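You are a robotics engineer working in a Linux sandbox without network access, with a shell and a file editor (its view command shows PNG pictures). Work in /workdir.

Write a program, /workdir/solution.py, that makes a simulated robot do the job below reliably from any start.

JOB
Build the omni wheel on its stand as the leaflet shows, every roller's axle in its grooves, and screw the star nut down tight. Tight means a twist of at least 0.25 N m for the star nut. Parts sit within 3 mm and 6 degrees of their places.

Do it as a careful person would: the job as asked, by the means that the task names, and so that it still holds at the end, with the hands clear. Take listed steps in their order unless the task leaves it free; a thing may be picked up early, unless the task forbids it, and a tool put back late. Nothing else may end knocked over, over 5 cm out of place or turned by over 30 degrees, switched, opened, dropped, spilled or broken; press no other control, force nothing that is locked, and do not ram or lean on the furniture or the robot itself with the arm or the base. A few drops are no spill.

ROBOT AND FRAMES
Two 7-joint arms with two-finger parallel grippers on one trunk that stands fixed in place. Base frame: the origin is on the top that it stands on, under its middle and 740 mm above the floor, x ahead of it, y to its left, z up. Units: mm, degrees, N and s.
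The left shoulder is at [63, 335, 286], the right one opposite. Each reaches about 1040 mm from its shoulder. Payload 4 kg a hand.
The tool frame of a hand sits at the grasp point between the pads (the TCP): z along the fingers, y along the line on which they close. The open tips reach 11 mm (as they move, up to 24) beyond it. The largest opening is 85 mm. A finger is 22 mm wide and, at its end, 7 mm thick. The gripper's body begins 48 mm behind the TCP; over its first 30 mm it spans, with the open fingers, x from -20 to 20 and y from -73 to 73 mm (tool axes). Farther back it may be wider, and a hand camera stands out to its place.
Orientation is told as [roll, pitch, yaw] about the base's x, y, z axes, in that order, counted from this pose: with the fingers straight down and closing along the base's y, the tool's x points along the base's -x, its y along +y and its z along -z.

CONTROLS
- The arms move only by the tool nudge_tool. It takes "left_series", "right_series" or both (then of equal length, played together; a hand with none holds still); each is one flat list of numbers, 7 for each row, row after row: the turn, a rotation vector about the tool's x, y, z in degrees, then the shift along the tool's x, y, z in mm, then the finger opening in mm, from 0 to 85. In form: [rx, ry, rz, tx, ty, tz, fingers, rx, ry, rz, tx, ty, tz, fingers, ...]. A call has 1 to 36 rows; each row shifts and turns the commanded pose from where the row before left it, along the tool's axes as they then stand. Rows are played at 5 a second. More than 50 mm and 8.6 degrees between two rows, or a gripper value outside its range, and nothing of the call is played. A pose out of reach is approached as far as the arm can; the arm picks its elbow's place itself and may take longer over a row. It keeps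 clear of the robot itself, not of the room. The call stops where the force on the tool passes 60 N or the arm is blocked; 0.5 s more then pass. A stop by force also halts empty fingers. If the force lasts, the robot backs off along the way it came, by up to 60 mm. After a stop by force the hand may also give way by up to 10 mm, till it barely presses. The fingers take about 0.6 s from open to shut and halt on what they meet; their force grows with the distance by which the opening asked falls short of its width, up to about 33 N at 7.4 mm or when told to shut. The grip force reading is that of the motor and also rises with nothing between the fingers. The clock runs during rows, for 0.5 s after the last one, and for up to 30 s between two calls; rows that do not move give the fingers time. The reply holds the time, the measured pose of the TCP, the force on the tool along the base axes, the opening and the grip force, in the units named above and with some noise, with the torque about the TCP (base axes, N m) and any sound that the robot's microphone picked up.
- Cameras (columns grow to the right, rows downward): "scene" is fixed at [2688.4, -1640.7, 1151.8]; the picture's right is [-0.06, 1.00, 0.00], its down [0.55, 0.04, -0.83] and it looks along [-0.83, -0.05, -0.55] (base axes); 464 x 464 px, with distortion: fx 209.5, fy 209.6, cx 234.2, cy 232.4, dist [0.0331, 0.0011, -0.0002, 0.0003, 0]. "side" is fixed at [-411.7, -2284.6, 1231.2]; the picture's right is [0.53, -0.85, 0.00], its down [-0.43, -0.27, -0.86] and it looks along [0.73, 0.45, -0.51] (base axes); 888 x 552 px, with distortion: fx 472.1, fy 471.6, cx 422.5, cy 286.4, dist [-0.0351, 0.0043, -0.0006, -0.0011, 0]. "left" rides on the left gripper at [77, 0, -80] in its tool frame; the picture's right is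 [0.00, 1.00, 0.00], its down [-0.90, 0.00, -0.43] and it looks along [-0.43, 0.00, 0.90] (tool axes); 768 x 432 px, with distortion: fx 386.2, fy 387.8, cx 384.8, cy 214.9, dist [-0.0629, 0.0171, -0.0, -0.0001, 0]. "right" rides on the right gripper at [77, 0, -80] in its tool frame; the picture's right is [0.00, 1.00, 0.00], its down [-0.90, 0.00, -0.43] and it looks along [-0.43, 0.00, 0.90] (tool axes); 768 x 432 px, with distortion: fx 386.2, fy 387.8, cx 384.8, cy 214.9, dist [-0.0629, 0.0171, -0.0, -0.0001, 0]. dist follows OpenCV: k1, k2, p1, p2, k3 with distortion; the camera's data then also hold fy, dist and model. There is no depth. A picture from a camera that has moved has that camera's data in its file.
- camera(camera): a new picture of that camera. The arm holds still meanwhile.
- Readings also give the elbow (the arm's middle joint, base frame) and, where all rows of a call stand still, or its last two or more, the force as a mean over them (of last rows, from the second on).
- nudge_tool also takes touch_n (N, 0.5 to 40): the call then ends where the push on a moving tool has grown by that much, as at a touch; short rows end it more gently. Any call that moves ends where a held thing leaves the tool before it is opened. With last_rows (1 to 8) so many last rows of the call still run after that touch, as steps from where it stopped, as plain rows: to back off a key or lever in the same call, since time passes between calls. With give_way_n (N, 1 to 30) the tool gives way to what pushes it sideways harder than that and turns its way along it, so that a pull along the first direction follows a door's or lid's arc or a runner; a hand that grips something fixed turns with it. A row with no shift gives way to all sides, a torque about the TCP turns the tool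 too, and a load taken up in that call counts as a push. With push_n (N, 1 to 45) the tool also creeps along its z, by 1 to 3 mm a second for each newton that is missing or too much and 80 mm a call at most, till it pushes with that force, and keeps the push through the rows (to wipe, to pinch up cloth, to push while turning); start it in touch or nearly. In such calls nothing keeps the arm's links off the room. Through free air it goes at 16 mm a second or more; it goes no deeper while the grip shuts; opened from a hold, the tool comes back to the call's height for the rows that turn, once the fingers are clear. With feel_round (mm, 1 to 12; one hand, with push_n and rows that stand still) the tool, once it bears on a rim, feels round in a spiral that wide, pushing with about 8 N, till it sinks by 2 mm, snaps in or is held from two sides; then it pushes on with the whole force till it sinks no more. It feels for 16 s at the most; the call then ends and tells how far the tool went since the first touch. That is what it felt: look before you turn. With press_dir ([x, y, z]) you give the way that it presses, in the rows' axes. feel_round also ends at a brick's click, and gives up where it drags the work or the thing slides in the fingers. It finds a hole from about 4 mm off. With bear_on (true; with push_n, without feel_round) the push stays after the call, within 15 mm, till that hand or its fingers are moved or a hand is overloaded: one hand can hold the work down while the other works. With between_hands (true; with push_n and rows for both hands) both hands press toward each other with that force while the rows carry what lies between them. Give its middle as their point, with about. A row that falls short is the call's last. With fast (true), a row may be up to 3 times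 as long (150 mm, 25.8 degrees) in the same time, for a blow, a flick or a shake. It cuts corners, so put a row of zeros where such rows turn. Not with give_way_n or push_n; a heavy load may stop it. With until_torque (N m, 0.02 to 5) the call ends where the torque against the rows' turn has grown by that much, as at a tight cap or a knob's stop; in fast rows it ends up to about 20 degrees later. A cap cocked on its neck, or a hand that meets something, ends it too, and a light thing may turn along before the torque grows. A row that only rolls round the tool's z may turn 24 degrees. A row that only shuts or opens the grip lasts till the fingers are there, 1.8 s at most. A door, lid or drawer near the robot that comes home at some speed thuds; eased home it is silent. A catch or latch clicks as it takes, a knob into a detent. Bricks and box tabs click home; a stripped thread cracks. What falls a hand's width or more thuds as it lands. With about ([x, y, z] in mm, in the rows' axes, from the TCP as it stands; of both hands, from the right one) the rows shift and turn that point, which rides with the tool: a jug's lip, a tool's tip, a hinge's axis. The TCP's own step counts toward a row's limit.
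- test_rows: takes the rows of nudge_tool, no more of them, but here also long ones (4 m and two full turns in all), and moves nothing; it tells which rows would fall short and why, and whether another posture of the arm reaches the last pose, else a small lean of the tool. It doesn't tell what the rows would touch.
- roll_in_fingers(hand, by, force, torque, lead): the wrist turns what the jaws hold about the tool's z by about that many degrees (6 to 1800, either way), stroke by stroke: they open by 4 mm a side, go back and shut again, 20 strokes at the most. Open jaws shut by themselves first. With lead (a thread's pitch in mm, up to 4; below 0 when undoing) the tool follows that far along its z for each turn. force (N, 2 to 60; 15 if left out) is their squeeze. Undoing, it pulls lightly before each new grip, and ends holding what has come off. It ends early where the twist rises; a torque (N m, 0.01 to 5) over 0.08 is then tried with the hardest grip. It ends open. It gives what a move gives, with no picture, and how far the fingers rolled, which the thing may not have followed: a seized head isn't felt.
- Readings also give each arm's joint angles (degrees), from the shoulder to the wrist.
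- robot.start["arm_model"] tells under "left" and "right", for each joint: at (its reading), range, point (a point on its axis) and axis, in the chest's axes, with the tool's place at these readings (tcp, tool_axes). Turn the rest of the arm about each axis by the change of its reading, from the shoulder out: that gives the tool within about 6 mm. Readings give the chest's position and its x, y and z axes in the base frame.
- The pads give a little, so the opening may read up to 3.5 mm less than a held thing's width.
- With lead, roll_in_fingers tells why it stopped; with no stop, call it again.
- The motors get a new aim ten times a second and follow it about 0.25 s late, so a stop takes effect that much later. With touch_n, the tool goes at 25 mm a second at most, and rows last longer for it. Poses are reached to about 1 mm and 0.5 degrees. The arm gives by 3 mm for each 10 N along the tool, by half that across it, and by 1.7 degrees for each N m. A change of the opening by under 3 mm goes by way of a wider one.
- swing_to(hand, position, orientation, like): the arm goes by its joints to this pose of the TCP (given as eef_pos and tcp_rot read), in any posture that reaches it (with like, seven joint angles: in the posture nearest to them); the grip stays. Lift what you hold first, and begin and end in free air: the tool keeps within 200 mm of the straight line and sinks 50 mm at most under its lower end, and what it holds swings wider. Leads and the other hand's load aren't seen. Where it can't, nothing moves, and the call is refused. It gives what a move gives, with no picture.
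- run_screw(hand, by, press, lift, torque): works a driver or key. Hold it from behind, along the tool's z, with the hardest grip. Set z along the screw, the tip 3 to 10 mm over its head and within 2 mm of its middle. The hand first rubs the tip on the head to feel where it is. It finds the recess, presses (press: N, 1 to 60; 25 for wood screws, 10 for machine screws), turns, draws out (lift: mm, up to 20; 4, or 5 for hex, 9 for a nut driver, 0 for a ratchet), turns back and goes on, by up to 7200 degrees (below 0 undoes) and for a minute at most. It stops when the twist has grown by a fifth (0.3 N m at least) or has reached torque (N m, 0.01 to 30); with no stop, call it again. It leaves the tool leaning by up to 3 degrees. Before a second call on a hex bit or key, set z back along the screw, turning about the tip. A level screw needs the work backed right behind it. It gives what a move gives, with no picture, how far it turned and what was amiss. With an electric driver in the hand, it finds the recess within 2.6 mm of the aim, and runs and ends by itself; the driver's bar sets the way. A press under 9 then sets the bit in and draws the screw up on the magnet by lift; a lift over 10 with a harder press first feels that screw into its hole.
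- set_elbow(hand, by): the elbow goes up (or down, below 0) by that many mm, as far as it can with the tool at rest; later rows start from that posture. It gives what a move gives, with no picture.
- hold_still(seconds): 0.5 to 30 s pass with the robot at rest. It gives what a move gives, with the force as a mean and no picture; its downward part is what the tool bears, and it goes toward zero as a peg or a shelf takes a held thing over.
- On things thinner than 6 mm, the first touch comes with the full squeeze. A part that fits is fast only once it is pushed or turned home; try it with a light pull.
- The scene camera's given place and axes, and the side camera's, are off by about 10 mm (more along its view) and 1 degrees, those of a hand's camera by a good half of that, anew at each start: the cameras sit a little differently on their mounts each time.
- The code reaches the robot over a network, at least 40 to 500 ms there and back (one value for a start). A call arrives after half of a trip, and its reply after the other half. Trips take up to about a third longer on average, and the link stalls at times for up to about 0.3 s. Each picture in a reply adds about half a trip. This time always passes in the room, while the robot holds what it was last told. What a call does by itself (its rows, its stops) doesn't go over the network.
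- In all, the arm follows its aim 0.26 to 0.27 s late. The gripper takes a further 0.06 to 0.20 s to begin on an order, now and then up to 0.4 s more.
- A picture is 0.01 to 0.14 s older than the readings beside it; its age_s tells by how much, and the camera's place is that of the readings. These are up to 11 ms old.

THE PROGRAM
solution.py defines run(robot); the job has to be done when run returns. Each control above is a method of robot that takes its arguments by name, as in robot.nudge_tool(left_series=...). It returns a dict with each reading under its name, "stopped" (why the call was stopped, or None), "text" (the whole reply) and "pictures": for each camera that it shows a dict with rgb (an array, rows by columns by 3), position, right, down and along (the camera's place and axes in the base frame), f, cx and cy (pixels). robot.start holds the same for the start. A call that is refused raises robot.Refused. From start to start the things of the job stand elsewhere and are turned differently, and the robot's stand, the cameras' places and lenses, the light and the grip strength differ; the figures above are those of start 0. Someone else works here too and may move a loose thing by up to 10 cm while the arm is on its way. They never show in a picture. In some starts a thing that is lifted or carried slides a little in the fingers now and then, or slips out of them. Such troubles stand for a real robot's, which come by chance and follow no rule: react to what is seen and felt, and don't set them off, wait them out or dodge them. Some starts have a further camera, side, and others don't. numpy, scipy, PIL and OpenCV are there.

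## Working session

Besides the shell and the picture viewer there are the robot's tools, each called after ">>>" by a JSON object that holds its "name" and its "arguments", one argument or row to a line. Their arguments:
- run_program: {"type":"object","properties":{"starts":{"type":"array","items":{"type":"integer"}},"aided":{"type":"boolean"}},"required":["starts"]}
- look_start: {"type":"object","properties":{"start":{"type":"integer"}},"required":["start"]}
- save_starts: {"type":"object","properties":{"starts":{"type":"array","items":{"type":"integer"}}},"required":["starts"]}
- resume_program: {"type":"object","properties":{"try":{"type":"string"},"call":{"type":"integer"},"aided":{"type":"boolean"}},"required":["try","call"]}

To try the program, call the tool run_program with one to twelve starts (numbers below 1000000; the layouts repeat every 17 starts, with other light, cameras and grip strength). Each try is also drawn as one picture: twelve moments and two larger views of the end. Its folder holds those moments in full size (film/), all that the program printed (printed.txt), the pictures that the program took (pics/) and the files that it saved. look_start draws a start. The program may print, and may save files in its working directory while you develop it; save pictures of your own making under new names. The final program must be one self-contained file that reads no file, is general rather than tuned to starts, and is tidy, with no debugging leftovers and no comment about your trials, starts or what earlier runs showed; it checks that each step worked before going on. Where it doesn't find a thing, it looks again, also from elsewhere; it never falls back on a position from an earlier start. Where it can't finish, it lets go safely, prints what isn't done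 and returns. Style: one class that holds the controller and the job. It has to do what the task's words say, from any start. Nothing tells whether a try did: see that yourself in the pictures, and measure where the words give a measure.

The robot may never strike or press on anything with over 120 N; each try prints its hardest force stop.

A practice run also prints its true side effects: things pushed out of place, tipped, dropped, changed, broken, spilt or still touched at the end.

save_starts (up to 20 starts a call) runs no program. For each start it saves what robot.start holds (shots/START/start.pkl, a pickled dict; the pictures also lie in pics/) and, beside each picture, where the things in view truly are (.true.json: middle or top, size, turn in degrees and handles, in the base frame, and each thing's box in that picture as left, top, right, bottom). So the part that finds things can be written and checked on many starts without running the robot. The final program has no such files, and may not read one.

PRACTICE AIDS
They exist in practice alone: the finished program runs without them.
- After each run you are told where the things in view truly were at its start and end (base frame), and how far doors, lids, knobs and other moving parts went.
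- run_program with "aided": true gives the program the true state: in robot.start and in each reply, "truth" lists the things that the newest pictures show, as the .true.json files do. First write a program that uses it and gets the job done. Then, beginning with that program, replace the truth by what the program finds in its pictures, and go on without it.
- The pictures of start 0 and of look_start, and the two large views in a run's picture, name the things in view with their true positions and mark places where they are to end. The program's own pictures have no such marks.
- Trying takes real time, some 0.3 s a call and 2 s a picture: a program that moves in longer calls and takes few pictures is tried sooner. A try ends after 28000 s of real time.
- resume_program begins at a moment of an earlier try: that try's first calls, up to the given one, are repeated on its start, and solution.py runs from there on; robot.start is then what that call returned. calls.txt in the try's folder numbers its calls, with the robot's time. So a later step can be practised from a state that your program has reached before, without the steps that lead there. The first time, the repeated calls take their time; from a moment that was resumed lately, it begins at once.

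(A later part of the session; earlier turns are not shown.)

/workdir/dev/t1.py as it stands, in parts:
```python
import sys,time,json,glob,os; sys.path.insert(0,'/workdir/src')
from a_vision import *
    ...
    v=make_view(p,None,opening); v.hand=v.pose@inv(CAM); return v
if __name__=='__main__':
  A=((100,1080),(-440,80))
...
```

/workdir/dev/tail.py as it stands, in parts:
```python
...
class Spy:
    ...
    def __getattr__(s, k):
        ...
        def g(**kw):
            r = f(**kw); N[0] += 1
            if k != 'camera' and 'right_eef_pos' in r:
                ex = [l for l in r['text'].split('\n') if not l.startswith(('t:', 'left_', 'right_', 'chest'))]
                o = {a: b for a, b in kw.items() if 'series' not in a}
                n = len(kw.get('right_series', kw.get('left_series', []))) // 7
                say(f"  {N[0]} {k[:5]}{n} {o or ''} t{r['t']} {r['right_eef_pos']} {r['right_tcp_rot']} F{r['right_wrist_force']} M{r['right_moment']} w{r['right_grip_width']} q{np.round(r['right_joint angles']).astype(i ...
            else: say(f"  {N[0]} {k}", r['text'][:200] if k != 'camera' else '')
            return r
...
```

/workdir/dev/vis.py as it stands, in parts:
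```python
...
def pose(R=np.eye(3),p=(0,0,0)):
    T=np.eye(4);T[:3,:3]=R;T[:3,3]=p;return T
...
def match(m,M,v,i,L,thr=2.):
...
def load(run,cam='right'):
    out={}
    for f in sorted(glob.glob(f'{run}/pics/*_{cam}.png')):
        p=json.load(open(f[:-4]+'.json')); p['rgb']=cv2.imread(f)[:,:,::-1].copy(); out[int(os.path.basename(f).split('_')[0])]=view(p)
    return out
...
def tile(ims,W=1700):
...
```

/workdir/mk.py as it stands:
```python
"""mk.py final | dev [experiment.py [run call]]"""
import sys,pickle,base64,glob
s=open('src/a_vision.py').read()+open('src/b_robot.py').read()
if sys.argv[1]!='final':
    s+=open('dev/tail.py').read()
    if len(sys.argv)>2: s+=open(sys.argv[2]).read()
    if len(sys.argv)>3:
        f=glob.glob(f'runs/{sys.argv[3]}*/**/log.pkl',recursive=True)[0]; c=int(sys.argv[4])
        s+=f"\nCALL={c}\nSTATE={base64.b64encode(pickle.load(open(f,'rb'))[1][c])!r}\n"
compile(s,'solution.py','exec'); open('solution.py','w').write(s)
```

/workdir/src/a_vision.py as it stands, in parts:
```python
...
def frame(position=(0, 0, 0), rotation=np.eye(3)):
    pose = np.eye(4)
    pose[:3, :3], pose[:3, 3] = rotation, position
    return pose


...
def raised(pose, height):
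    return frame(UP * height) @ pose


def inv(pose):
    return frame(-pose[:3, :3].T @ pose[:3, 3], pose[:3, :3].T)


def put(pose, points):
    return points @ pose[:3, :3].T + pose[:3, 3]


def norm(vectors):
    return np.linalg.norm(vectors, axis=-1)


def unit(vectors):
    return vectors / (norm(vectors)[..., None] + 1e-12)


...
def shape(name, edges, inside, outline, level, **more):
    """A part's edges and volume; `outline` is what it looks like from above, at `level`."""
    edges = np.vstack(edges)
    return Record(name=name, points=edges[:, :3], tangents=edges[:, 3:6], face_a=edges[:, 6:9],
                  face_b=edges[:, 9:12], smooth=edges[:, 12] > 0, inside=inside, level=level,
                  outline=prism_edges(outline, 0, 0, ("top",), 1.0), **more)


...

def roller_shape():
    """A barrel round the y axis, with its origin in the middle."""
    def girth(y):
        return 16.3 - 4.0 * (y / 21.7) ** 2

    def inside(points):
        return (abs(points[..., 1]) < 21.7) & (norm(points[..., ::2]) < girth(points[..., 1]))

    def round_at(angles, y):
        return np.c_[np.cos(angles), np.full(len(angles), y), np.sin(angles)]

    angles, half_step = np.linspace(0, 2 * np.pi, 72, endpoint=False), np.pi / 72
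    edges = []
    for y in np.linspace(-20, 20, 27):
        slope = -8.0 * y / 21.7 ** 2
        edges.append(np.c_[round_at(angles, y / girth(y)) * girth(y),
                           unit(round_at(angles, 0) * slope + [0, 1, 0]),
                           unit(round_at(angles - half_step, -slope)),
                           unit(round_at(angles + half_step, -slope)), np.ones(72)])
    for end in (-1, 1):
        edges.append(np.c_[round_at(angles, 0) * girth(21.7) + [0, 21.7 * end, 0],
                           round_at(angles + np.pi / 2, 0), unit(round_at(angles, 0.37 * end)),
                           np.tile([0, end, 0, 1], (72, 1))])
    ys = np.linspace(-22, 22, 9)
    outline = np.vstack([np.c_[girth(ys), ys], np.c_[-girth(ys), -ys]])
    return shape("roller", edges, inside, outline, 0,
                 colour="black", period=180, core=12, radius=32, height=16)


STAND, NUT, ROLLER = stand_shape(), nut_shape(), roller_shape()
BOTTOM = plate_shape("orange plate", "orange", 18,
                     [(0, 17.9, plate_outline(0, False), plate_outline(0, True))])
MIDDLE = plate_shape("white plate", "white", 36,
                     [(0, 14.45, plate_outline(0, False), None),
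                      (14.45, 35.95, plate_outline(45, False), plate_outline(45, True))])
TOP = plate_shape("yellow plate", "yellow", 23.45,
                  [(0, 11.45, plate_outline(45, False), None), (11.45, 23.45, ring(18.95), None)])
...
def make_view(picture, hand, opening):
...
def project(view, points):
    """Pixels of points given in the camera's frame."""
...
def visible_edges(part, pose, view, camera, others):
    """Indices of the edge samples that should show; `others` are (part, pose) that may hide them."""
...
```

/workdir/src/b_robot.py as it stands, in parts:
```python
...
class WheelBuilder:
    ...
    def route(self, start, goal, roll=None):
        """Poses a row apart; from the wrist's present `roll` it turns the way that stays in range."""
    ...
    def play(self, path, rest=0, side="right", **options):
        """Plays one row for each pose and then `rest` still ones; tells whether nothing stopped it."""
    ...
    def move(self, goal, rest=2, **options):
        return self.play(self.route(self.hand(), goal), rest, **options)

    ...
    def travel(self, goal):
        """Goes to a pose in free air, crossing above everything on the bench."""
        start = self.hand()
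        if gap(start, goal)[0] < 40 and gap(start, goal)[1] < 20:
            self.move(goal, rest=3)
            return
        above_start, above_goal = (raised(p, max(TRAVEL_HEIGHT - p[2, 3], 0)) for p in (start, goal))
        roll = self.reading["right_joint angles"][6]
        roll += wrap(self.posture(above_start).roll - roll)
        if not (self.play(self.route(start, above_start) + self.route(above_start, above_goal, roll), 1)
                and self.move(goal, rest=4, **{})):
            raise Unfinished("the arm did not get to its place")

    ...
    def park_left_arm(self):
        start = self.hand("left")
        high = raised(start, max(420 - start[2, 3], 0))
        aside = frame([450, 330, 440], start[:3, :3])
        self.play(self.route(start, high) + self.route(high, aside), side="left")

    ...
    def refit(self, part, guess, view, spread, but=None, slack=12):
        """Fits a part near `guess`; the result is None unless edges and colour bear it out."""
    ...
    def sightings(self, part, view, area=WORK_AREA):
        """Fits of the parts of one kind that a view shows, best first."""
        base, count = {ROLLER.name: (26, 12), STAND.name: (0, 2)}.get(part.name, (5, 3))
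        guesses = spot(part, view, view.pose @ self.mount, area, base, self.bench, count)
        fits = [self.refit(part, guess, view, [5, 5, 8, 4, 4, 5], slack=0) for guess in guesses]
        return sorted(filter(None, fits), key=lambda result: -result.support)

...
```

>>> {"name": "run_program", "arguments": {
  "starts": [0]
}}

```text
start 0: the program ran to its end; ended at 108 s after 59 calls; force stops 0; side effects: omni roller4 is still touched; picture: runs/008_start0/film.png
truly, at the start (base frame, mm): wheel stand middle [510.0, -138.0, 69.0], turned 0.0 degrees; rubber roller middle [204.0, -125.0, 29.0], turned -1.0 degrees; rubber roller middle [202.0, -185.0, 29.0], turned -1.0 degrees; rubber roller middle [201.0, -245.0, 29.0], turned -1.0 degrees; rubber roller middle [199.0, -305.0, 29.0], turned -1.0 degrees; rubber roller middle [306.0, -128.0, 29.0], turned -1.0 degrees; rubber roller middle [304.0, -188.0, 29.0], turned -1.0 degrees; rubber roller middle [303.0, -248.0, 29.0], turned -1.0 degrees; rubber roller middle [301.0, -308.0, 29.0], turned -1.0 degrees; wheel plate middle [667.0, -272.0, 19.0], turned -21.0 degrees; wheel plate middle [703.0, -122.0, 28.0], turned -8.0 degrees; wheel plate middle [888.0, -227.0, 22.0], turned -23.0 degrees; star nut middle [516.0, -298.0, 10.0], turned 107.0 degrees; omni wheel leaflet middle [452.0, 105.0, 133.0], turned 9.0 degrees; omni wheel parts board middle [776.0, -200.0, 5.0], turned -2.0 degrees
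truly, at the end (base frame, mm): wheel stand middle [510.0, -138.0, 69.0], turned 0.0 degrees; rubber roller middle [203.0, -125.0, 29.0], turned -1.0 degrees; rubber roller middle [202.0, -185.0, 29.0], turned -1.0 degrees; rubber roller middle [201.0, -245.0, 29.0], turned -1.0 degrees; rubber roller middle [199.0, -305.0, 29.0], turned -1.0 degrees; rubber roller middle [490.0, -97.0, 201.0], turned -1.0 degrees; rubber roller middle [304.0, -188.0, 29.0], turned -1.0 degrees; rubber roller middle [303.0, -248.0, 29.0], turned -1.0 degrees; rubber roller middle [301.0, -308.0, 29.0], turned -1.0 degrees; wheel plate middle [510.0, -138.0, 51.0], turned 0.0 degrees; wheel plate middle [703.0, -122.0, 28.0], turned -8.0 degrees; wheel plate middle [888.0, -227.0, 22.0], turned -23.0 degrees; star nut middle [516.0, -298.0, 10.0], turned 107.0 degrees; omni wheel leaflet middle [452.0, 105.0, 133.0], turned 9.0 degrees; omni wheel parts board middle [252.0, -216.0, 16.0], turned -1.0 degrees; omni wheel parts board middle [776.0, -200.0, 5.0], turned -2.0 degrees
truly, parts that move: brown mailer left lid wing turns from 90 (shut) to 0 (open) degrees: 0 at the start, 0 to 0 on the way, 0 at the end
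orange plate [ 666.6 -271.8    8.9] h69.4 t0.3 0.44
star nut [ 516.3 -296.4   11. ] h46.4 t8.6 0.48
white plate [ 703.3 -122.5   10.2] h81.9 t0.2 0.48
yellow plate [ 887.9 -227.1    7.9] h67.5 t0.2 0.39
roller [ 302.5 -247.3   29.3] h88.3 t5.7 0.55
roller [ 303.8 -187.4   28.8] h89.1 t6.1 0.55
roller [ 200.6 -245.    28.4] h89.4 t4.0 0.54
roller [ 202.1 -185.1   29. ] h89.0 t2.4 0.54
roller [ 199.8 -304.2   31.5] h88.6 t2.0 0.52
roller [ 304.7 -128.    31.3] h89.9 t5.8 0.52
roller [ 300.8 -306.3   31.7] h87.5 t3.6 0.49
roller [ 203.5 -125.1   28.6] h88.0 t3.7 0.39
Traceback (most recent call last):
  File "solution.py", line 960, in run
    elif main: main(WheelBuilder(Spy(robot)))
               ~~~~^^^^^^^^^^^^^^^^^^^^^^^^^^
  File "solution.py", line 968, in main
    b.add_plate(BOTTOM); b.add_rollers(0)
                         ~~~~~~~~~~~~~^^^
  File "solution.py", line 949, in g
    r = f(self, *a, **k)
  File "solution.py", line 886, in add_rollers
    self.add_roller(plate, turn)
    ~~~~~~~~~~~~~~~^^^^^^^^^^^^^
  File "solution.py", line 949, in g
    r = f(self, *a, **k)
  File "solution.py", line 866, in add_roller
    self.travel(raised(seat, 55) @ inv(self.held.pose))
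    ~~~~~~~~~~~^^^^^^^^^^^^^^^^^^^^^^^^^^^^^^^^^^^^^^^^
  File "solution.py", line 621, in travel
    raise Unfinished("the arm did not get to its place")
<run_path>.Unfinished: the arm did not get to its place

calls 59 real 205 cpu 19
```

```bash
cd /workdir; ls runs/008_start0; cat > lg.py <<'E'
import sys,glob,re
f=glob.glob(f'runs/{sys.argv[1]}*/**/log.txt',recursive=True)[0]
a=int(sys.argv[2]) if len(sys.argv)>2 else 0; b=int(sys.argv[3]) if len(sys.argv)>3 else 10**6
opt=sys.argv[4] if len(sys.argv)>4 else ''
n=0
for l in open(f):
    m=re.match(r'  (\d+) ',l)
    if m: n=int(m.group(1))
    m2=re.search(r'at call (\d+)',l)
    if m2: n=int(m2.group(1))
    if a<=n<=b:
        if 'q' not in opt: l=re.sub(r' q\[.*?\]','',l)
        if 'm' not in opt: l=re.sub(r' M\[.*?\]','',l)
        if 'n' in opt and m and 'touch' not in l.split(']')[-1] and not l.rstrip().endswith("']"): continue
        if 'camera' in l and m and 'c' not in opt: continue
        l=re.sub(r' +',' ',l.replace(', ',' ').replace('[ ','[').replace("'",'')).rstrip()
        print(l[:260])
E
python3 lg.py 008 0 14 q | grep -v 'fit roller' | head -32; python3 lg.py 008 22 70 qm | grep -v '^ *File\|^ *~' | cut -c1-250
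```

```text
calls.txt
film
film.png
log.pkl
log.txt
pics
printed.txt
solution.py
 1 nudge12 t1.5 [464.4 -567.2 309.2] [0.0 0.0 0.0] F[0.3 -0.2 0.0] w85.2 q[-7 24 37 79 -14 81 -136] [left hand out of reach approached as far as the arm can: row 3 (row 3: joint 6 at its end (1 is at the shoulder); short by 9.0 mm and 0.0 degrees) "left joints
find_stand [] at call 1
 2 nudge25 t7.1 [528.2 -198.0 335.8] [0.0 25.0 -179.9] F[0.3 -0.1 -1.2] w85.2 q[19 8 -3 98 12 51 -27] ["right joints allow a turn about the tools z of: [150.0 -210.0]"]
 3 nudge5 t8.7 [527.2 -201.6 334.7] [-0.1 25.0 180.0] F[0.5 0.2 -0.4] w85.2 q[18 8 -3 98 12 51 -26] ["right joints allow a turn about the tools z of: [150.0 -210.0]"]
 fit stand [510.8 -134.3 6.6] h89.7 t0.5 d[-2.3 -0.8 6.6][-0.3 -0.4 0. ] s0.89
 5 nudge6 t11.4 [557.3 -136.2 222.1] [0.1 0.1 179.9] F[0.1 0.2 0.2] w85.2 q[18 34 -5 75 3 71 -24] ["right joints allow a turn about the tools z of: [190.0 -230.0]"]
 6 nudge5 t13.0 [558.1 -133.1 222.3] [0.0 0.2 179.9] F[0.7 0.0 0.0] w85.2 q[19 34 -5 74 3 71 -24] ["right joints allow a turn about the tools z of: [190.0 -230.0]"]
 fit stand [505.6 -136.4 1.9] h89.9 t0.2 d[-2.1 5.2 1.9][0.1 -0.2 0.2] s0.88 mount [-0.5 1.7 4.4] [-0.43 0.35 -0.12]
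 8 nudge15 t17.2 [499.9 -170.7 214.2] [0.2 -0.2 80.1] F[0.3 -1.1 -0.1] w85.2 q[33 27 19 91 -10 64 -111] ["right joints allow a turn about the tools z of: [110.0 -350.0]"]
 9 nudge5 t18.7 [499.4 -172.2 197.0] [0.0 0.3 80.1] F[0.3 0.2 -0.5] w85.2 q[33 28 19 92 -10 62 -111] ["right joints allow a turn about the tools z of: [110.0 -350.0]"]
 fit stand [509.6 -137.8 0.9] h90.1 t0.1 d[-1.4 -4. -1. ][0. 0.1 0.1] s0.89 mount [0.1 -1.6 3.5] [-0.3 0.48 -0.15]
 11 nudge28 t25.6 [513.6 -155.8 215.9] [0.2 20.1 -79.8] F[1.0 0.3 -0.9] w85.2 q[-14 33 -36 89 -1 60 84] ["right joints allow a turn about the tools z of: [290.0 -150.0]"]
 12 nudge5 t27.2 [513.3 -157.0 208.7] [-0.3 20.2 -80.0] F[-0.5 -0.1 -0.3] w85.2 q[-14 34 -36 89 -1 60 84] ["right joints allow a turn about the tools z of: [300.0 -140.0]"]
 fit stand [509.5 -137.8 0. ] h90.0 t0.2 d[-0. 0.1 -0.9][0.1 -0.1 -0. ] s0.89 mount [0.1 -3.2 4.6] [-0.53 0.49 -0.17]
 14 nudge9 t30.4 [480.7 -119.3 215.6] [-0.2 -0.2 -30.3] F[1.1 -0.2 -0.5] w85.2 q[1 32 -40 88 22 68 104] ["right joints allow a turn about the tools z of: [350.0 -110.0]"]
 fit orange plate [666.3 -272. 9.5] h69.3 t0.8 d[0.1 -0.3 4.5][0.8 0.2 -1.5] s0.88
 fit white plate [703.3 -122.5 10.2] h81.9 t0.2 d[-0.3 -1.3 5.2][-0. 0.2 -0.7] s0.92
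 fit yellow plate [887.9 -227.1 7.9] h67.5 t0.2 d[0.8 0.4 2.9][-0.2 -0. 0.7] s0.84
 fit star nut [630.8 -254. 19.1] h42.6 t4.0 d[5. -3.2 14.1][-4. 0.1 0.6] s0.51
 fit star nut [534.9 -288.7 12. ] h31.3 t3.0 d[1. -0.1 7. ][-2.1 2.1 7.3] s0.46
 fit roller [625.7 -257.5 21.5] h154.4 t6.2 d[-1.1 1.2 -4.5][6.2 -0. -7.6] s0.74
 fit roller [683.3 -229.9 28.9] h69.9 t0.9 d[1.1 0. 2.9][0.9 -0. -2.1] s0.79
 fit roller [534.2 -289.9 30.6] h22.0 t4.6 d[-0.8 0.3 4.6][-4.6 -0. 4. ] s0.56
 fit roller [743.3 -144.9 42.8] h155.9 t0.9 d[-1.1 -0.7 16.8][0.9 -0. 5.9] s0.48
 23 nudge14 t54.2 [227.6 -201.6 333.8] [0.1 25.2 179.9] F[0.0 0.5 0.2] M[-0.01 0.01 0.01] w85.2 q[20 -30 -25 124 6 65 -46] ["right joints allow a turn about the tools z of: [180.0 -310.0]"]
 24 nudge5 t55.8 [227.8 -198.9 335.1] [0.1 25.1 179.9] F[0.3 0.8 0.6] M[-0.01 0.0 0.01] w85.2 q[20 -30 -25 124 6 66 -46] ["right joints allow a turn about the tools z of: [180.0 -310.0]"]
 fit star nut [306.8 -186.8 13.3] h22.8 t1.8 d[-2.3 0.2 8.3][0.1 1.8 -1.2] s0.49
 fit star nut [206.4 -122.6 10.2] h26.3 t6.2 d[0.1 -0.7 5.2][5.6 2.8 2.2] s0.46
 fit roller [302.5 -247.3 29.3] h88.3 t5.7 d[0.7 0.5 3.3][5.7 0. -1.7] s0.97
 fit roller [303.8 -187.4 28.8] h89.1 t6.1 d[-0.4 0.2 2.8][6.1 -0. -0.9] s0.97
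 fit roller [200.6 -245. 28.4] h89.4 t4.0 d[-0. -1.6 2.4][-4. 0. -0.6] s0.96
 fit roller [300.8 -306.3 31.7] h87.5 t3.6 d[1.7 1.2 5.7][3.6 -0. -2.5] s0.92
 fit roller [304.7 -128. 31.3] h89.9 t5.8 d[-1. 0.3 5.3][5.8 0. -0.1] s0.93
 fit roller [202.1 -185.1 29. ] h89.0 t2.4 d[-0.1 -2.1 3. ][-2.4 -0. -1. ] s0.95
 fit roller [203.5 -125.1 28.6] h88.0 t3.7 d[-1.1 -1.5 2.6][-3.7 0. -2. ] s0.81
 fit roller [199.8 -304.2 31.5] h88.6 t2.0 d[1.8 -1.8 5.5][-2. -0. -1.4] s0.95
 fit roller [373.1 62. 29.4] h86.1 t0.8 d[0.3 -2.1 3.4][-0.8 -0. 2.1] s0.52
add_plate [orange plate] at call 25
fetch [orange plate ] at call 25
 26 nudge13 t63.8 [650.7 -313.8 213.3] [0.0 29.9 -110.4] F[0.2 0.6 0.1] M[-0.03 0.01 0.0] w73.9 q[-8 39 11 76 -40 69 102] ["right joints allow a turn about the tools z of: [290.0 -140.0]"]
 27 nudge7 t65.8 [649.1 -313.6 107.2] [0.5 29.7 -110.2] F[0.4 0.4 0.0] M[0.01 0.0 -0.02] w74.4 q[-8 46 9 83 -45 56 112] ["right joints allow a turn about the tools z of: [300.0 -140.0]"]
 fit orange plate [666.8 -271.5 9.6] h69.4 t0.1 d[0.3 -0. 0.7][0.1 -0.1 0. ] s0.98
grasp [orange plate ] at call 28
 29 nudge3 t67.2 [659.5 -292.6 65.3] [-0.1 29.9 -110.6] F[0.0 -0.6 -0.6] M[0.0 0.01 -0.03] w74.4 q[-7 51 7 82 -46 52 112] ["right joints allow a turn about the tools z of: [300.0 -140.0]"]
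 30 nudge1 {touch_n: 6} t69.2 [664.9 -277.6 35.2] [0.4 30.1 -110.3] F[-0.2 -0.5 -0.5] M[0.03 -0.01 -0.03] w74.4 q[-7 54 5 83 -48 48 114] ["right joints allow a turn about the tools z of: [300.0 -140.0]"]
 31 nudge3 t70.6 [664.8 -277.7 35.7] [0.3 30.1 -110.3] F[-0.4 -0.7 -0.2] M[-0.05 -0.02 0.03] w59.0 q[-7 54 5 83 -48 48 114] ["right joints allow a turn about the tools z of: [300.0 -140.0]"]
 32 nudge7 t72.6 [648.8 -319.5 130.2] [0.0 29.9 -110.6] F[-0.6 -0.5 -1.4] M[-0.03 -0.04 -0.01] w59.0 q[-9 45 9 82 -44 59 110] ["right joints allow a turn about the tools z of: [300.0 -140.0]"]
 fit orange plate [650.5 -313.2 104.3] h69.4 t0.4 d[0.3 -0.3 0.6][0. 0.1 0.2] s1.00
grasp -> True
 34 nudge10 t75.4 [511.9 -140.1 214.0] [0.1 30.3 -90.2] F[0.7 -0.1 -2.2] M[-0.04 0.01 0.01] w59.0 q[7 27 4 97 -38 60 108] ["right joints allow a turn about the tools z of: [300.0 -160.0]"]
 35 nudge5 t77.0 [510.0 -147.6 177.9] [-0.3 30.6 -90.3] F[0.0 0.0 -1.0] M[0.03 0.02 0.01] w59.0 q[5 30 3 100 -40 56 112] ["right joints allow a turn about the tools z of: [310.0 -150.0]"]
 fit orange plate [509.4 -140.9 152. ] h90.0 t0.5 d[-0. 0. 0.1][0. 0.1 0. ] s1.00
 37 nudge2 t78.2 [508.7 -144.6 169.0] [0.2 30.6 -90.0] F[0.6 -0.3 -1.2] M[-0.02 -0.03 -0.01] w59.0 q[5 31 2 102 -41 54 114] ["right joints allow a turn about the tools z of: [310.0 -150.0]"]
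 38 nudge1 {touch_n: 6} t79.7 [509.8 -145.3 146.1] [0.2 30.6 -90.0] F[0.3 0.1 -2.6] M[-0.05 0.0 0.03] w59.0 q[4 33 1 103 -42 51 116] ["right joints allow a turn about the tools z of: [310.0 -150.0]"]
 39 nudge2 t80.7 [509.9 -145.2 145.6] [-0.4 30.6 -89.8] F[0.3 0.4 -2.0] M[-0.03 0.01 0.03] w59.0 q[4 34 2 102 -42 52 116] ["right joints allow a turn about the tools z of: [310.0 -150.0]"]
 41 nudge1 {touch_n: 8} t81.8 [509.4 -144.4 133.1] [0.5 30.6 -89.9] F[3.0 1.0 -0.3] M[-0.02 -0.01 0.01] w59.0 q[4 34 1 104 -43 49 118] ["right joints allow a turn about the tools z of: [310.0 -150.0]"]
 43 nudge2 {touch_n: 12} t84.7 [509.5 -144.1 79.9] [0.2 30.7 -90.0] F[3.9 4.0 1.4] M[-0.01 -0.1 0.01] w59.0 q[3 40 -1 105 -48 43 125] ["right joints allow a turn about the tools z of: [320.0 -150.0]"]
 45 nudge1 {touch_n: 8} t86.2 [509.6 -144.4 67.7] [0.0 30.5 -90.1] F[0.5 -0.1 1.0] M[-0.06 -0.01 -0.01] w59.0 q[2 42 -2 106 -48 41 126] stopped in row 1 (right hand): the force on the tool changed by as much as was asked; the commanded pose now lies 
let_go [74] at call 46
 47 nudge3 t87.7 [509.6 -144.4 67.7] [-0.1 30.5 -90.1] F[0.1 -0.1 0.0] M[0.01 0.0 0.01] w73.9 q[2 42 -2 106 -48 41 126] ["right joints allow a turn about the tools z of: [320.0 -150.0]"]
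 48 nudge6 t89.5 [508.7 -187.8 143.6] [-0.4 30.5 -90.4] F[-0.2 0.1 0.7] M[0.02 -0.03 -0.01] w73.9 q[-1 33 2 103 -41 53 120] ["right joints allow a turn about the tools z of: [320.0 -150.0]"]
 fit orange plate [509.1 -137.6 41.5] h89.9 t0.2 d[0.2 0.4 0.6][-0.3 0.3 -0.1] s0.97
add_rollers [0] at call 49
add_roller [orange plate 0] at call 49
fetch [roller] at call 49
 50 nudge8 t94.3 [314.8 -127.9 210.8] [-5.6 -0.3 -89.8] F[-0.1 0.1 0.3] M[0.03 0.0 0.0] w75.8 q[38 12 3 112 -4 60 57] ["right joints allow a turn about the tools z of: [310.0 -120.0]"]
 51 nudge6 t96.1 [314.1 -126.2 133.2] [-6.1 0.3 -90.3] F[-0.2 0.1 -0.7] M[0.0 -0.02 -0.02] w75.8 q[38 20 4 119 -7 46 60] ["right joints allow a turn about the tools z of: [310.0 -200.0]"]
 fit roller [305.5 -126.7 29.7] h88.4 t0.1 d[1.4 -0.9 -1.5][-5.9 0. -1.5] s0.79
grasp [roller ] at call 52
 53 nudge3 t97.5 [307.2 -129.3 76.6] [0.3 -0.4 -91.7] F[0.1 1.2 0.9] M[-0.01 -0.01 0.01] w75.8 q[44 25 5 129 -4 27 53] ["right joints allow a turn about the tools z of: [300.0 -200.0]"]
 54 nudge1 {touch_n: 6} t99.3 [305.2 -125.2 45.2] [0.2 0.0 -91.7] F[-0.4 -0.2 -1.1] M[0.02 0.0 -0.01] w75.8 q[42 30 4 130 -5 20 54] ["right joints allow a turn about the tools z of: [300.0 -200.0]"]
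 55 nudge2 t100.3 [305.0 -126.5 43.8] [0.0 0.0 -91.3] F[-0.7 -0.1 0.7] M[0.03 -0.01 0.01] w75.8 q[42 30 3 130 -5 20 54] ["right joints allow a turn about the tools z of: [300.0 -200.0]"]
 56 nudge3 t101.8 [305.1 -126.4 44.1] [0.1 0.0 -91.3] F[0.4 0.6 0.5] M[0.01 0.0 0.04] w62.3 q[42 30 3 130 -5 20 54] ["right joints allow a turn about the tools z of: [300.0 -200.0]"]
 57 nudge7 t103.8 [304.7 -127.1 147.3] [0.1 0.0 -91.3] F[0.0 -0.8 -0.4] M[-0.03 0.01 -0.03] w62.3 q[43 15 4 124 -2 41 51] ["right joints allow a turn about the tools z of: [310.0 -210.0]"]
 fit roller [304.5 -127.6 131.5] h89.0 t0.1 d[-0.2 0.1 -1.1][-0. -0. 0.3] s0.74
grasp -> True
 59 nudge8 t108.1 [490.1 -95.9 215.7] [-0.2 0.0 -90.8] F[0.2 -0.4 -0.2] M[-0.02 -0.01 -0.01] w62.3 q[2 36 -46 84 26 71 39] [right hand out of reach approached as far as the arm can: row 7 (row 7: the arm would meet the other arm; short by 20.0 mm and
Traceback (most recent call last):
<run_path>.Unfinished: the arm did not get to its place
```

```bash
cd /workdir; cat > ov.py <<'E'
"""ov.py run n[:part[:k]] ... -> view/a.png : overlays of logged fits, cropped"""
import sys,glob,pickle,json,os; sys.path.insert(0,'/workdir/src')
from a_vision import *
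PARTS={p.name:p for p in (STAND,BOTTOM,MIDDLE,TOP,NUT,ROLLER)}
def folder(run): return os.path.dirname(glob.glob(f'/workdir/runs/{run}*/**/log.pkl',recursive=True)[0])
def logs(run): return pickle.load(open(folder(run)+'/log.pkl','rb'))[0]
def viewof(run,e):
    f=f"{folder(run)}/pics/{e['n']:03d}_right.png"; p=json.load(open(f[:-4]+'.json')); p['rgb']=cv2.imread(f)[:,:,::-1]
    v=make_view(p,e['hand'],e['opening']); v.raw=p['rgb']; return v
def draw(v,part,pose,mount,others,size=500,gamma=.7):
    cam=v.pose@mount; i=visible_edges(part,pose,v,cam,others); px=project(v,put(inv(cam)@pose,part.points[i]))
    al=project(v,put(inv(cam)@pose,part.points)); lo=np.clip(al.min(0),0,[768,432]); hi=np.clip(al.max(0),0,[768,432]); c=(lo+hi)/2; h=max(hi-lo)/2*1.15+22; k=size/(2*h)
    M=np.array([[k,0,-k*(c[0]-h)],[0,k,-k*(c[1]-h)]]); im=cv2.warpAffine(np.ascontiguousarray((255*(v.raw[:,:,::-1]/255)**gamma).astype(np.uint8)),M,(size,size),flags=cv2.INTER_CUBIC)
    for q in px@M[:,:2].T+M[:,2]: cv2.circle(im,tuple(np.round(q*16).astype(int)),16,(0,255,0),-1,cv2.LINE_AA,4)
    return im
def sheet(ims,cols=3,out='/workdir/view/a.png'):
    while len(ims)%cols and len(ims)>cols: ims.append(ims[0]*0)
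    cv2.imwrite(out,np.vstack([np.hstack(ims[i:i+cols]) for i in range(0,len(ims),cols)]))
if __name__=='__main__':
    ims=[]; run=sys.argv[1]
    for a in sys.argv[2:]:
        if a.startswith('r'): run=a[1:]; continue
        a=a.split(':'); es=[e for e in logs(run) if e['n']==int(a[0]) and (len(a)<2 or a[1] in e['part'])]
        e=es[int(a[2]) if len(a)>2 else 0]
        im=draw(viewof(run,e),PARTS[e['part']],e['pose'],e['mount'],[(PARTS[n],p) for n,p in e['others']],int(os.environ.get('S',420)))
        cv2.putText(im,f"{run} {e['n']} s{e['support']:.2f}",(4,14),0,.5,(255,255,0),1); ims.append(im)
    sheet(ims)
E
python3 ov.py 008 52 58 36
```

```text
Traceback (most recent call last):
  File "/workdir/ov.py", line 25, in <module>
    im=draw(viewof(run,e),PARTS[e['part']],e['pose'],e['mount'],[(PARTS[n],p) for n,p in e['others']],int(os.environ.get('S',420)))
            ~~~~~~^^^^^^^
  File "/workdir/ov.py", line 8, in viewof
    f=f"{folder(run)}/pics/{e['n']:03d}_right.png"; p=json.load(open(f[:-4]+'.json')); p['rgb']=cv2.imread(f)[:,:,::-1]
                                                                ~~~~^^^^^^^^^^^^^^^^
FileNotFoundError: [Errno 2] No such file or directory: '/workdir/runs/008_start0/pics/058_right.json'
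```

View /workdir/view/a.png

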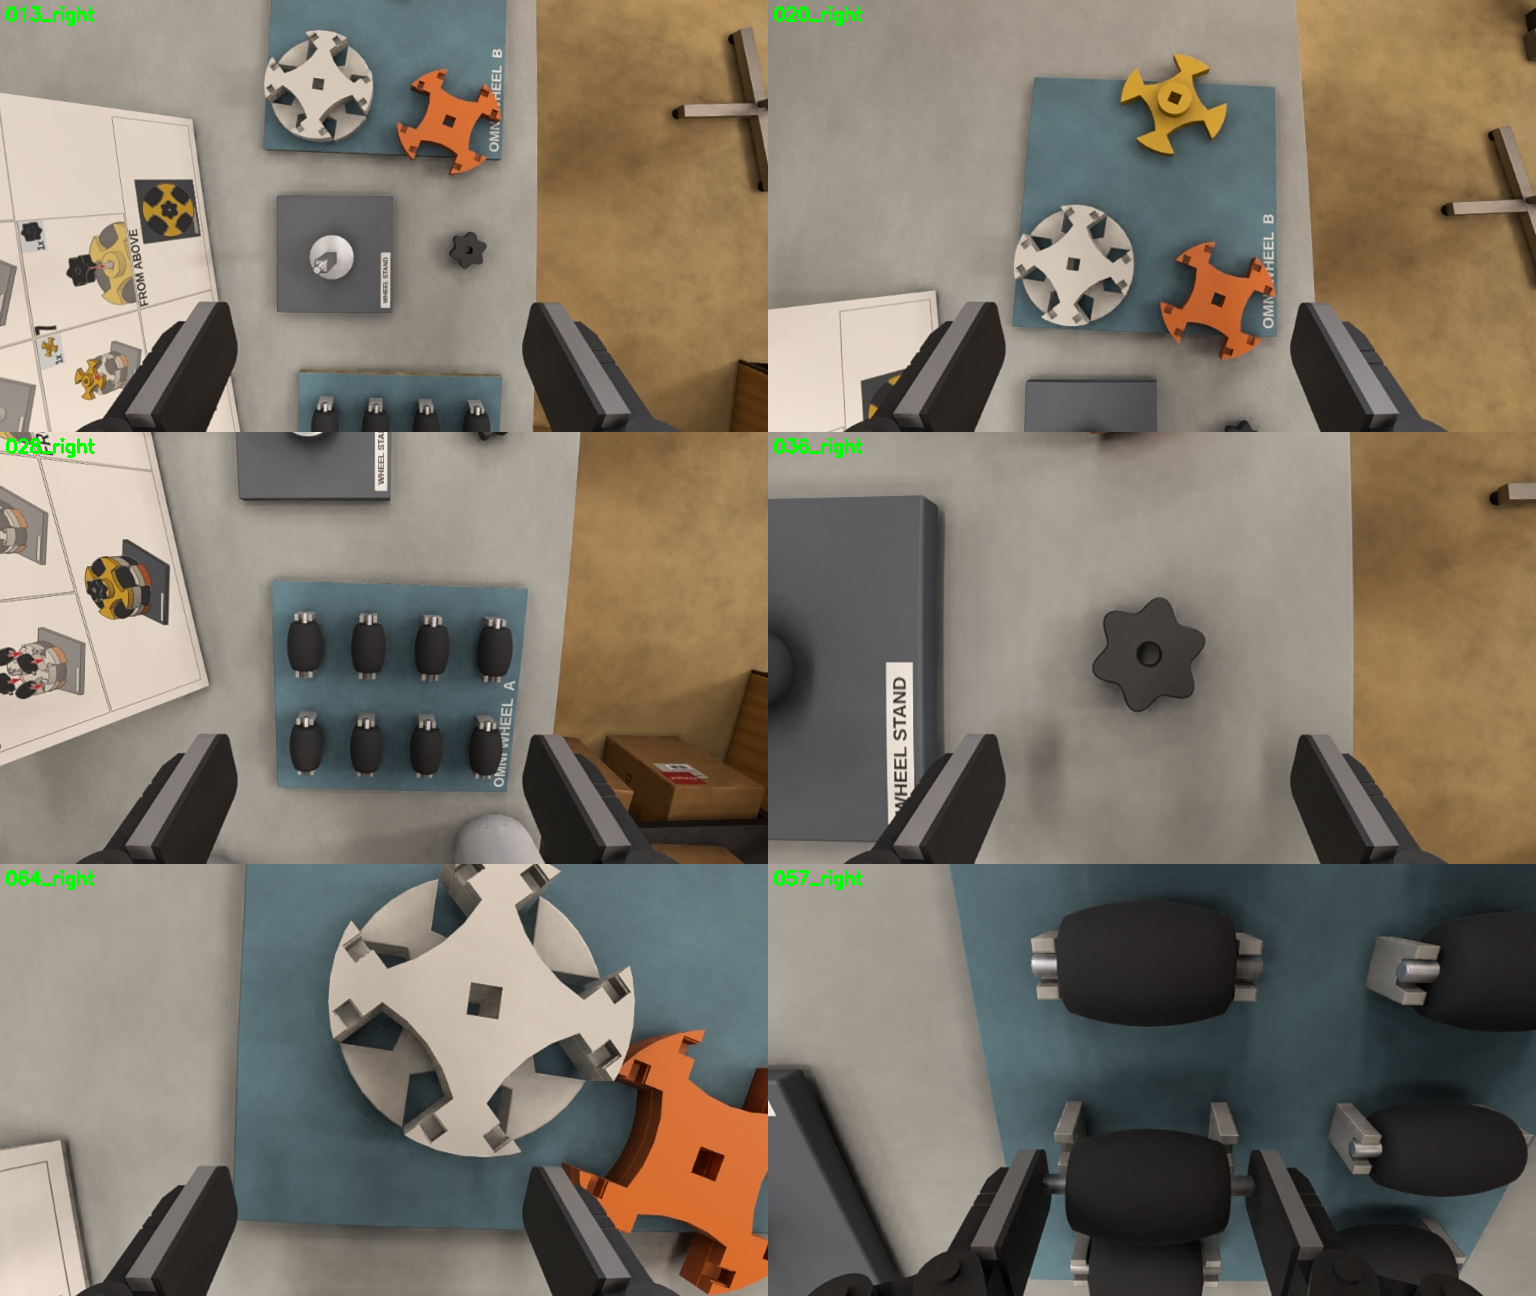

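```bash
cd /workdir; ls runs/008_start0/pics | grep png | tr '\n' ' '; grep camera runs/008_start0/calls.txt | cut -d' ' -f1 | tr '\n' ' '; ls -la runs/008_start0/pics | tail -3; df -h /workdir | tail -1
```

```text
000_left.png 000_right.png 000_scene.png 000_side.png 005_right.png 009_right.png 013_right.png 017_right.png 021_right.png 025_right.png 029_right.png 033_right.png 037_right.png 043_right.png 047_right.png 052_right.png 054_right.png 056_right.png 059_right.png 062_right.png 066_right.png 073_right.png 4 7 10 13 16 19 22 25 28 33 36 40 42 44 46 49 52 58 -rw-r--r-- 1 agent agent 364556 Jan  1  1970 066_right.png
-rw-r--r-- 1 agent agent    276 Jan  1  1970 073_right.json
-rw-r--r-- 1 agent agent 365805 Jan  1  1970 073_right.png
/dev/vda        252G  1.6G   80G   2% /
```

```bash
cd /workdir; python3 - <<'E'
s=open('ov.py').read()
s=s.replace('''    f=f"{folder(run)}/pics/{e['n']:03d}_right.png"; p=''','''    cams=[int(l.split()[0]) for l in open(folder(run)+'/log.txt') if l.split()[1:2]==['camera']]
    f=sorted(glob.glob(folder(run)+'/pics/*_right.png'),key=lambda n:int(os.path.basename(n).split('_')[0]))[-len(cams):][cams.index(e['n'])]
    p=''')
open('ov.py','w').write(s)
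E
python3 ov.py 008 52 58 36 && echo ok
```

```text
ok
```

View /workdir/view/a.png

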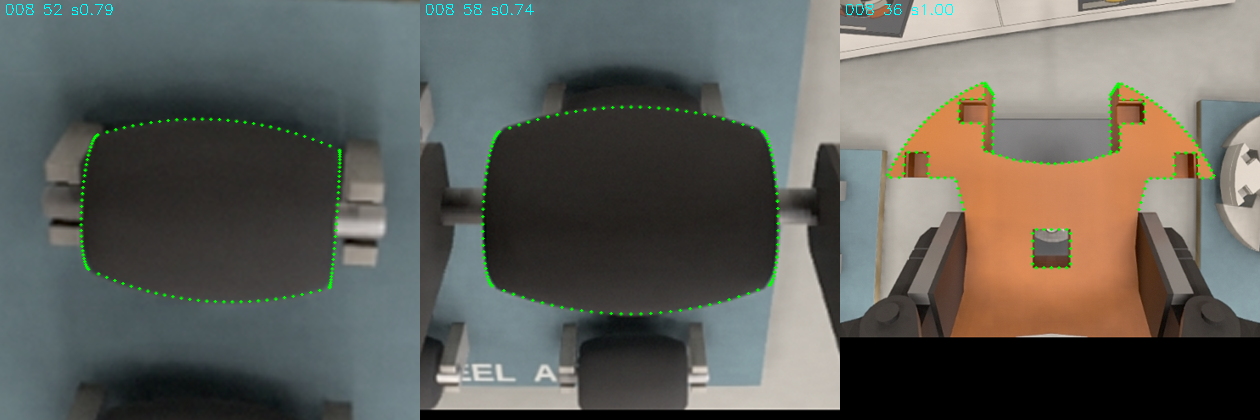

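```bash
cd /workdir; python3 - <<'E'
s=open('src/a_vision.py').read()
a=s.index('def roller_shape'); b=s.index('STAND, NUT, ROLLER =')
s=s[:a]+'''def roller_shape():
    """A barrel on an axle along y, with its origin in the middle."""
    def girth(y):
        return np.where(abs(y) <= 21.7, 16.3 - 4.0 * (y / 21.7) ** 2, 3.0)

    def inside(points):
        return (abs(points[..., 1]) < 31) & (norm(points[..., ::2]) < girth(points[..., 1]))

    def round_at(angles, y):
        return np.c_[np.cos(angles), np.full(len(angles), y), np.sin(angles)]

    angles, half_step = np.linspace(0, 2 * np.pi, 72, endpoint=False), np.pi / 72
    stub = np.linspace(23.5, 29.5, 5)
    edges = []
    for y in np.r_[np.linspace(-20, 20, 27), stub, -stub]:
        slope = (girth(y + 0.5) - girth(y - 0.5))
        edges.append(np.c_[round_at(angles, y / girth(y)) * girth(y),
                           unit(round_at(angles, 0) * slope + [0, 1, 0]),
                           unit(round_at(angles - half_step, -slope)),
                           unit(round_at(angles + half_step, -slope)), np.ones(72)])
    for end in (-1, 1):
        edges.append(np.c_[round_at(angles, 0) * girth(21.7) + [0, 21.7 * end, 0],
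                           round_at(angles + np.pi / 2, 0), unit(round_at(angles, 0.37 * end)),
                           np.tile([0, end, 0, 1], (72, 1))][::2])
    ys = np.linspace(-21.7, 21.7, 9)
    outline = np.vstack([np.c_[girth(ys), ys], np.c_[-girth(ys), -ys]])
    return shape("roller", edges, inside, outline, 0,
                 colour="black", period=180, core=12, radius=32, height=16)


'''+s[b:]
open('src/a_vision.py','w').write(s)
s=open('src/b_robot.py').read()
s=s.replace('''        high = raised(start, max(420 - start[2, 3], 0))
        aside = frame([450, 330, 440], start[:3, :3])
        self.play(self.route(start, high) + self.route(high, aside), side="left")''','''        high = raised(start, max(335 - start[2, 3], 0))
        aside = frame([420, 420, 340], start[:3, :3])
        self.play(self.route(start, high) + self.route(high, aside), side="left")''')
s=s.replace('''        if not (self.play(self.route(start, above_start) + self.route(above_start, above_goal, roll), 1)
                and self.move(goal, rest=4, **{})):''','''        path = self.route(start, above_start) + self.route(above_start, above_goal, roll)
        if not self.play(path + self.route(above_goal, goal), rest=4):''')
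s=s.replace('''        fits = [self.refit(part, guess, view, [5, 5, 8, 4, 4, 5], slack=0) for guess in guesses]''','''        spread = [5, 5, 8, 1, 1, 5] if part is ROLLER else [5, 5, 8, 4, 4, 5]
        fits = [self.refit(part, guess, view, spread, slack=0) for guess in guesses]''')
open('src/b_robot.py','w').write(s)
s=open('dev/tail.py').read()
s=s.replace("'chest'))]","'chest', \"right joints allow\", \"left joints allow\"))]")
open('dev/tail.py','w').write(s)
E
python3 mk.py dev
```

```text
(no output)
```

>>> {"name": "run_program", "arguments": {
  "starts": [0,7]
}}

```text
start 0: the program ran to its end; ended at 113 s after 54 calls; force stops 0; side effects: omni roller5 is still touched; picture: runs/009_start0/film.png
truly, at the start (base frame, mm): wheel stand middle [510.0, -138.0, 69.0], turned 0.0 degrees; rubber roller middle [204.0, -125.0, 29.0], turned -1.0 degrees; rubber roller middle [202.0, -185.0, 29.0], turned -1.0 degrees; rubber roller middle [201.0, -245.0, 29.0], turned -1.0 degrees; rubber roller middle [199.0, -305.0, 29.0], turned -1.0 degrees; rubber roller middle [306.0, -128.0, 29.0], turned -1.0 degrees; rubber roller middle [304.0, -188.0, 29.0], turned -1.0 degrees; rubber roller middle [303.0, -248.0, 29.0], turned -1.0 degrees; rubber roller middle [301.0, -308.0, 29.0], turned -1.0 degrees; wheel plate middle [667.0, -272.0, 19.0], turned -21.0 degrees; wheel plate middle [703.0, -122.0, 28.0], turned -8.0 degrees; wheel plate middle [888.0, -227.0, 22.0], turned -23.0 degrees; star nut middle [516.0, -298.0, 10.0], turned 107.0 degrees; omni wheel leaflet middle [452.0, 105.0, 133.0], turned 9.0 degrees; omni wheel parts board middle [776.0, -200.0, 5.0], turned -2.0 degrees
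truly, at the end (base frame, mm): wheel stand middle [510.0, -138.0, 69.0], turned 0.0 degrees; rubber roller middle [204.0, -126.0, 29.0], turned -1.0 degrees; rubber roller middle [202.0, -186.0, 29.0], turned -1.0 degrees; rubber roller middle [201.0, -245.0, 29.0], turned -1.0 degrees; rubber roller middle [200.0, -305.0, 29.0], turned -1.0 degrees; rubber roller middle [306.0, -128.0, 29.0], turned -1.0 degrees; rubber roller middle [510.0, -91.0, 112.0], turned -180.0 degrees; rubber roller middle [303.0, -248.0, 29.0], turned -1.0 degrees; rubber roller middle [302.0, -308.0, 29.0], turned -1.0 degrees; wheel plate middle [510.0, -138.0, 51.0], turned 0.0 degrees; wheel plate middle [703.0, -122.0, 28.0], turned -8.0 degrees; wheel plate middle [888.0, -227.0, 22.0], turned -23.0 degrees; star nut middle [516.0, -298.0, 10.0], turned 107.0 degrees; omni wheel leaflet middle [452.0, 105.0, 133.0], turned 9.0 degrees; omni wheel parts board middle [253.0, -216.0, 16.0], turned -1.0 degrees; omni wheel parts board middle [776.0, -200.0, 5.0], turned -2.0 degrees
truly, parts that move: brown mailer left lid wing turns from 90 (shut) to 0 (open) degrees: 0 at the start, 0 to 0 on the way, 0 at the end
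Traceback (most recent call last):
  File "solution.py", line 963, in run
    else: _run(Spy(robot))
          ~~~~^^^^^^^^^^^^
  File "solution.py", line 902, in run
    WheelBuilder(robot).build()
    ~~~~~~~~~~~~~~~~~~~~~~~~~^^
  File "solution.py", line 895, in build
    self.add_rollers(0)
    ~~~~~~~~~~~~~~~~^^^
  File "solution.py", line 951, in g
    r = f(self, *a, **k)
  File "solution.py", line 888, in add_rollers
    self.add_roller(plate, turn)
    ~~~~~~~~~~~~~~~^^^^^^^^^^^^^
  File "solution.py", line 951, in g
    r = f(self, *a, **k)
  File "solution.py", line 872, in add_roller
    plate.pose = result.pose
                 ^^^^^^^^^^^
AttributeError: 'NoneType' object has no attribute 'pose'

calls 54 real 199 cpu 19

start 7: the program ran to its end; ended at 111 s after 38 calls; force stops 0; side effects: omni inner is still touched; picture: runs/009_start7/film.png
truly, at the start (base frame, mm): wheel stand middle [491.0, -84.0, 69.0], turned 176.0 degrees; rubber roller middle [230.0, -128.0, 29.0], turned -7.0 degrees; rubber roller middle [223.0, -188.0, 29.0], turned -7.0 degrees; rubber roller middle [215.0, -247.0, 29.0], turned -7.0 degrees; rubber roller middle [207.0, -307.0, 29.0], turned -7.0 degrees; rubber roller middle [331.0, -141.0, 29.0], turned -7.0 degrees; rubber roller middle [324.0, -201.0, 29.0], turned -7.0 degrees; rubber roller middle [316.0, -260.0, 29.0], turned -7.0 degrees; rubber roller middle [308.0, -320.0, 29.0], turned -7.0 degrees; wheel plate middle [505.0, -312.0, 9.0], turned -83.0 degrees; wheel plate middle [748.0, -89.0, 28.0], turned 17.0 degrees; wheel plate middle [704.0, -280.0, 22.0], turned 148.0 degrees; star nut middle [883.0, -288.0, 20.0], turned 36.0 degrees; omni wheel leaflet middle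 [470.0, 149.0, 133.0], turned 9.0 degrees; omni wheel parts board middle [269.0, -223.0, 16.0], turned -7.0 degrees; green main board middle [510.0, 32.0, -176.0], turned 90.0 degrees
truly, at the end (base frame, mm): wheel stand middle [491.0, -84.0, 69.0], turned 176.0 degrees; rubber roller middle [230.0, -128.0, 29.0], turned -7.0 degrees; rubber roller middle [223.0, -188.0, 29.0], turned -7.0 degrees; rubber roller middle [215.0, -247.0, 29.0], turned -7.0 degrees; rubber roller middle [207.0, -307.0, 29.0], turned -7.0 degrees; rubber roller middle [331.0, -141.0, 29.0], turned -7.0 degrees; rubber roller middle [324.0, -201.0, 29.0], turned -7.0 degrees; rubber roller middle [316.0, -260.0, 29.0], turned -7.0 degrees; rubber roller middle [308.0, -320.0, 29.0], turned -7.0 degrees; wheel plate middle [493.0, -140.0, 197.0], turned 121.0 degrees; wheel plate middle [748.0, -89.0, 28.0], turned 17.0 degrees; wheel plate middle [704.0, -280.0, 22.0], turned 148.0 degrees; star nut middle [883.0, -288.0, 20.0], turned 36.0 degrees; omni wheel leaflet middle [470.0, 149.0, 133.0], turned 9.0 degrees; omni wheel parts board middle [269.0, -223.0, 16.0], turned -7.0 degrees; omni wheel parts board middle [780.0, -185.0, 5.0], turned -5.0 degrees
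Traceback (most recent call last):
  File "solution.py", line 963, in run
    else: _run(Spy(robot))
          ~~~~^^^^^^^^^^^^
  File "solution.py", line 902, in run
    WheelBuilder(robot).build()
    ~~~~~~~~~~~~~~~~~~~~~~~~~^^
  File "solution.py", line 894, in build
    self.add_plate(BOTTOM)
    ~~~~~~~~~~~~~~^^^^^^^^
  File "solution.py", line 951, in g
    r = f(self, *a, **k)
  File "solution.py", line 847, in add_plate
    self.travel(hand_for(square_on, STUD_TOP + 15))
    ~~~~~~~~~~~^^^^^^^^^^^^^^^^^^^^^^^^^^^^^^^^^^^^
  File "solution.py", line 622, in travel
    raise Unfinished("the arm did not get to its place")
<run_path>.Unfinished: the arm did not get to its place

calls 38 real 167 cpu 19
```

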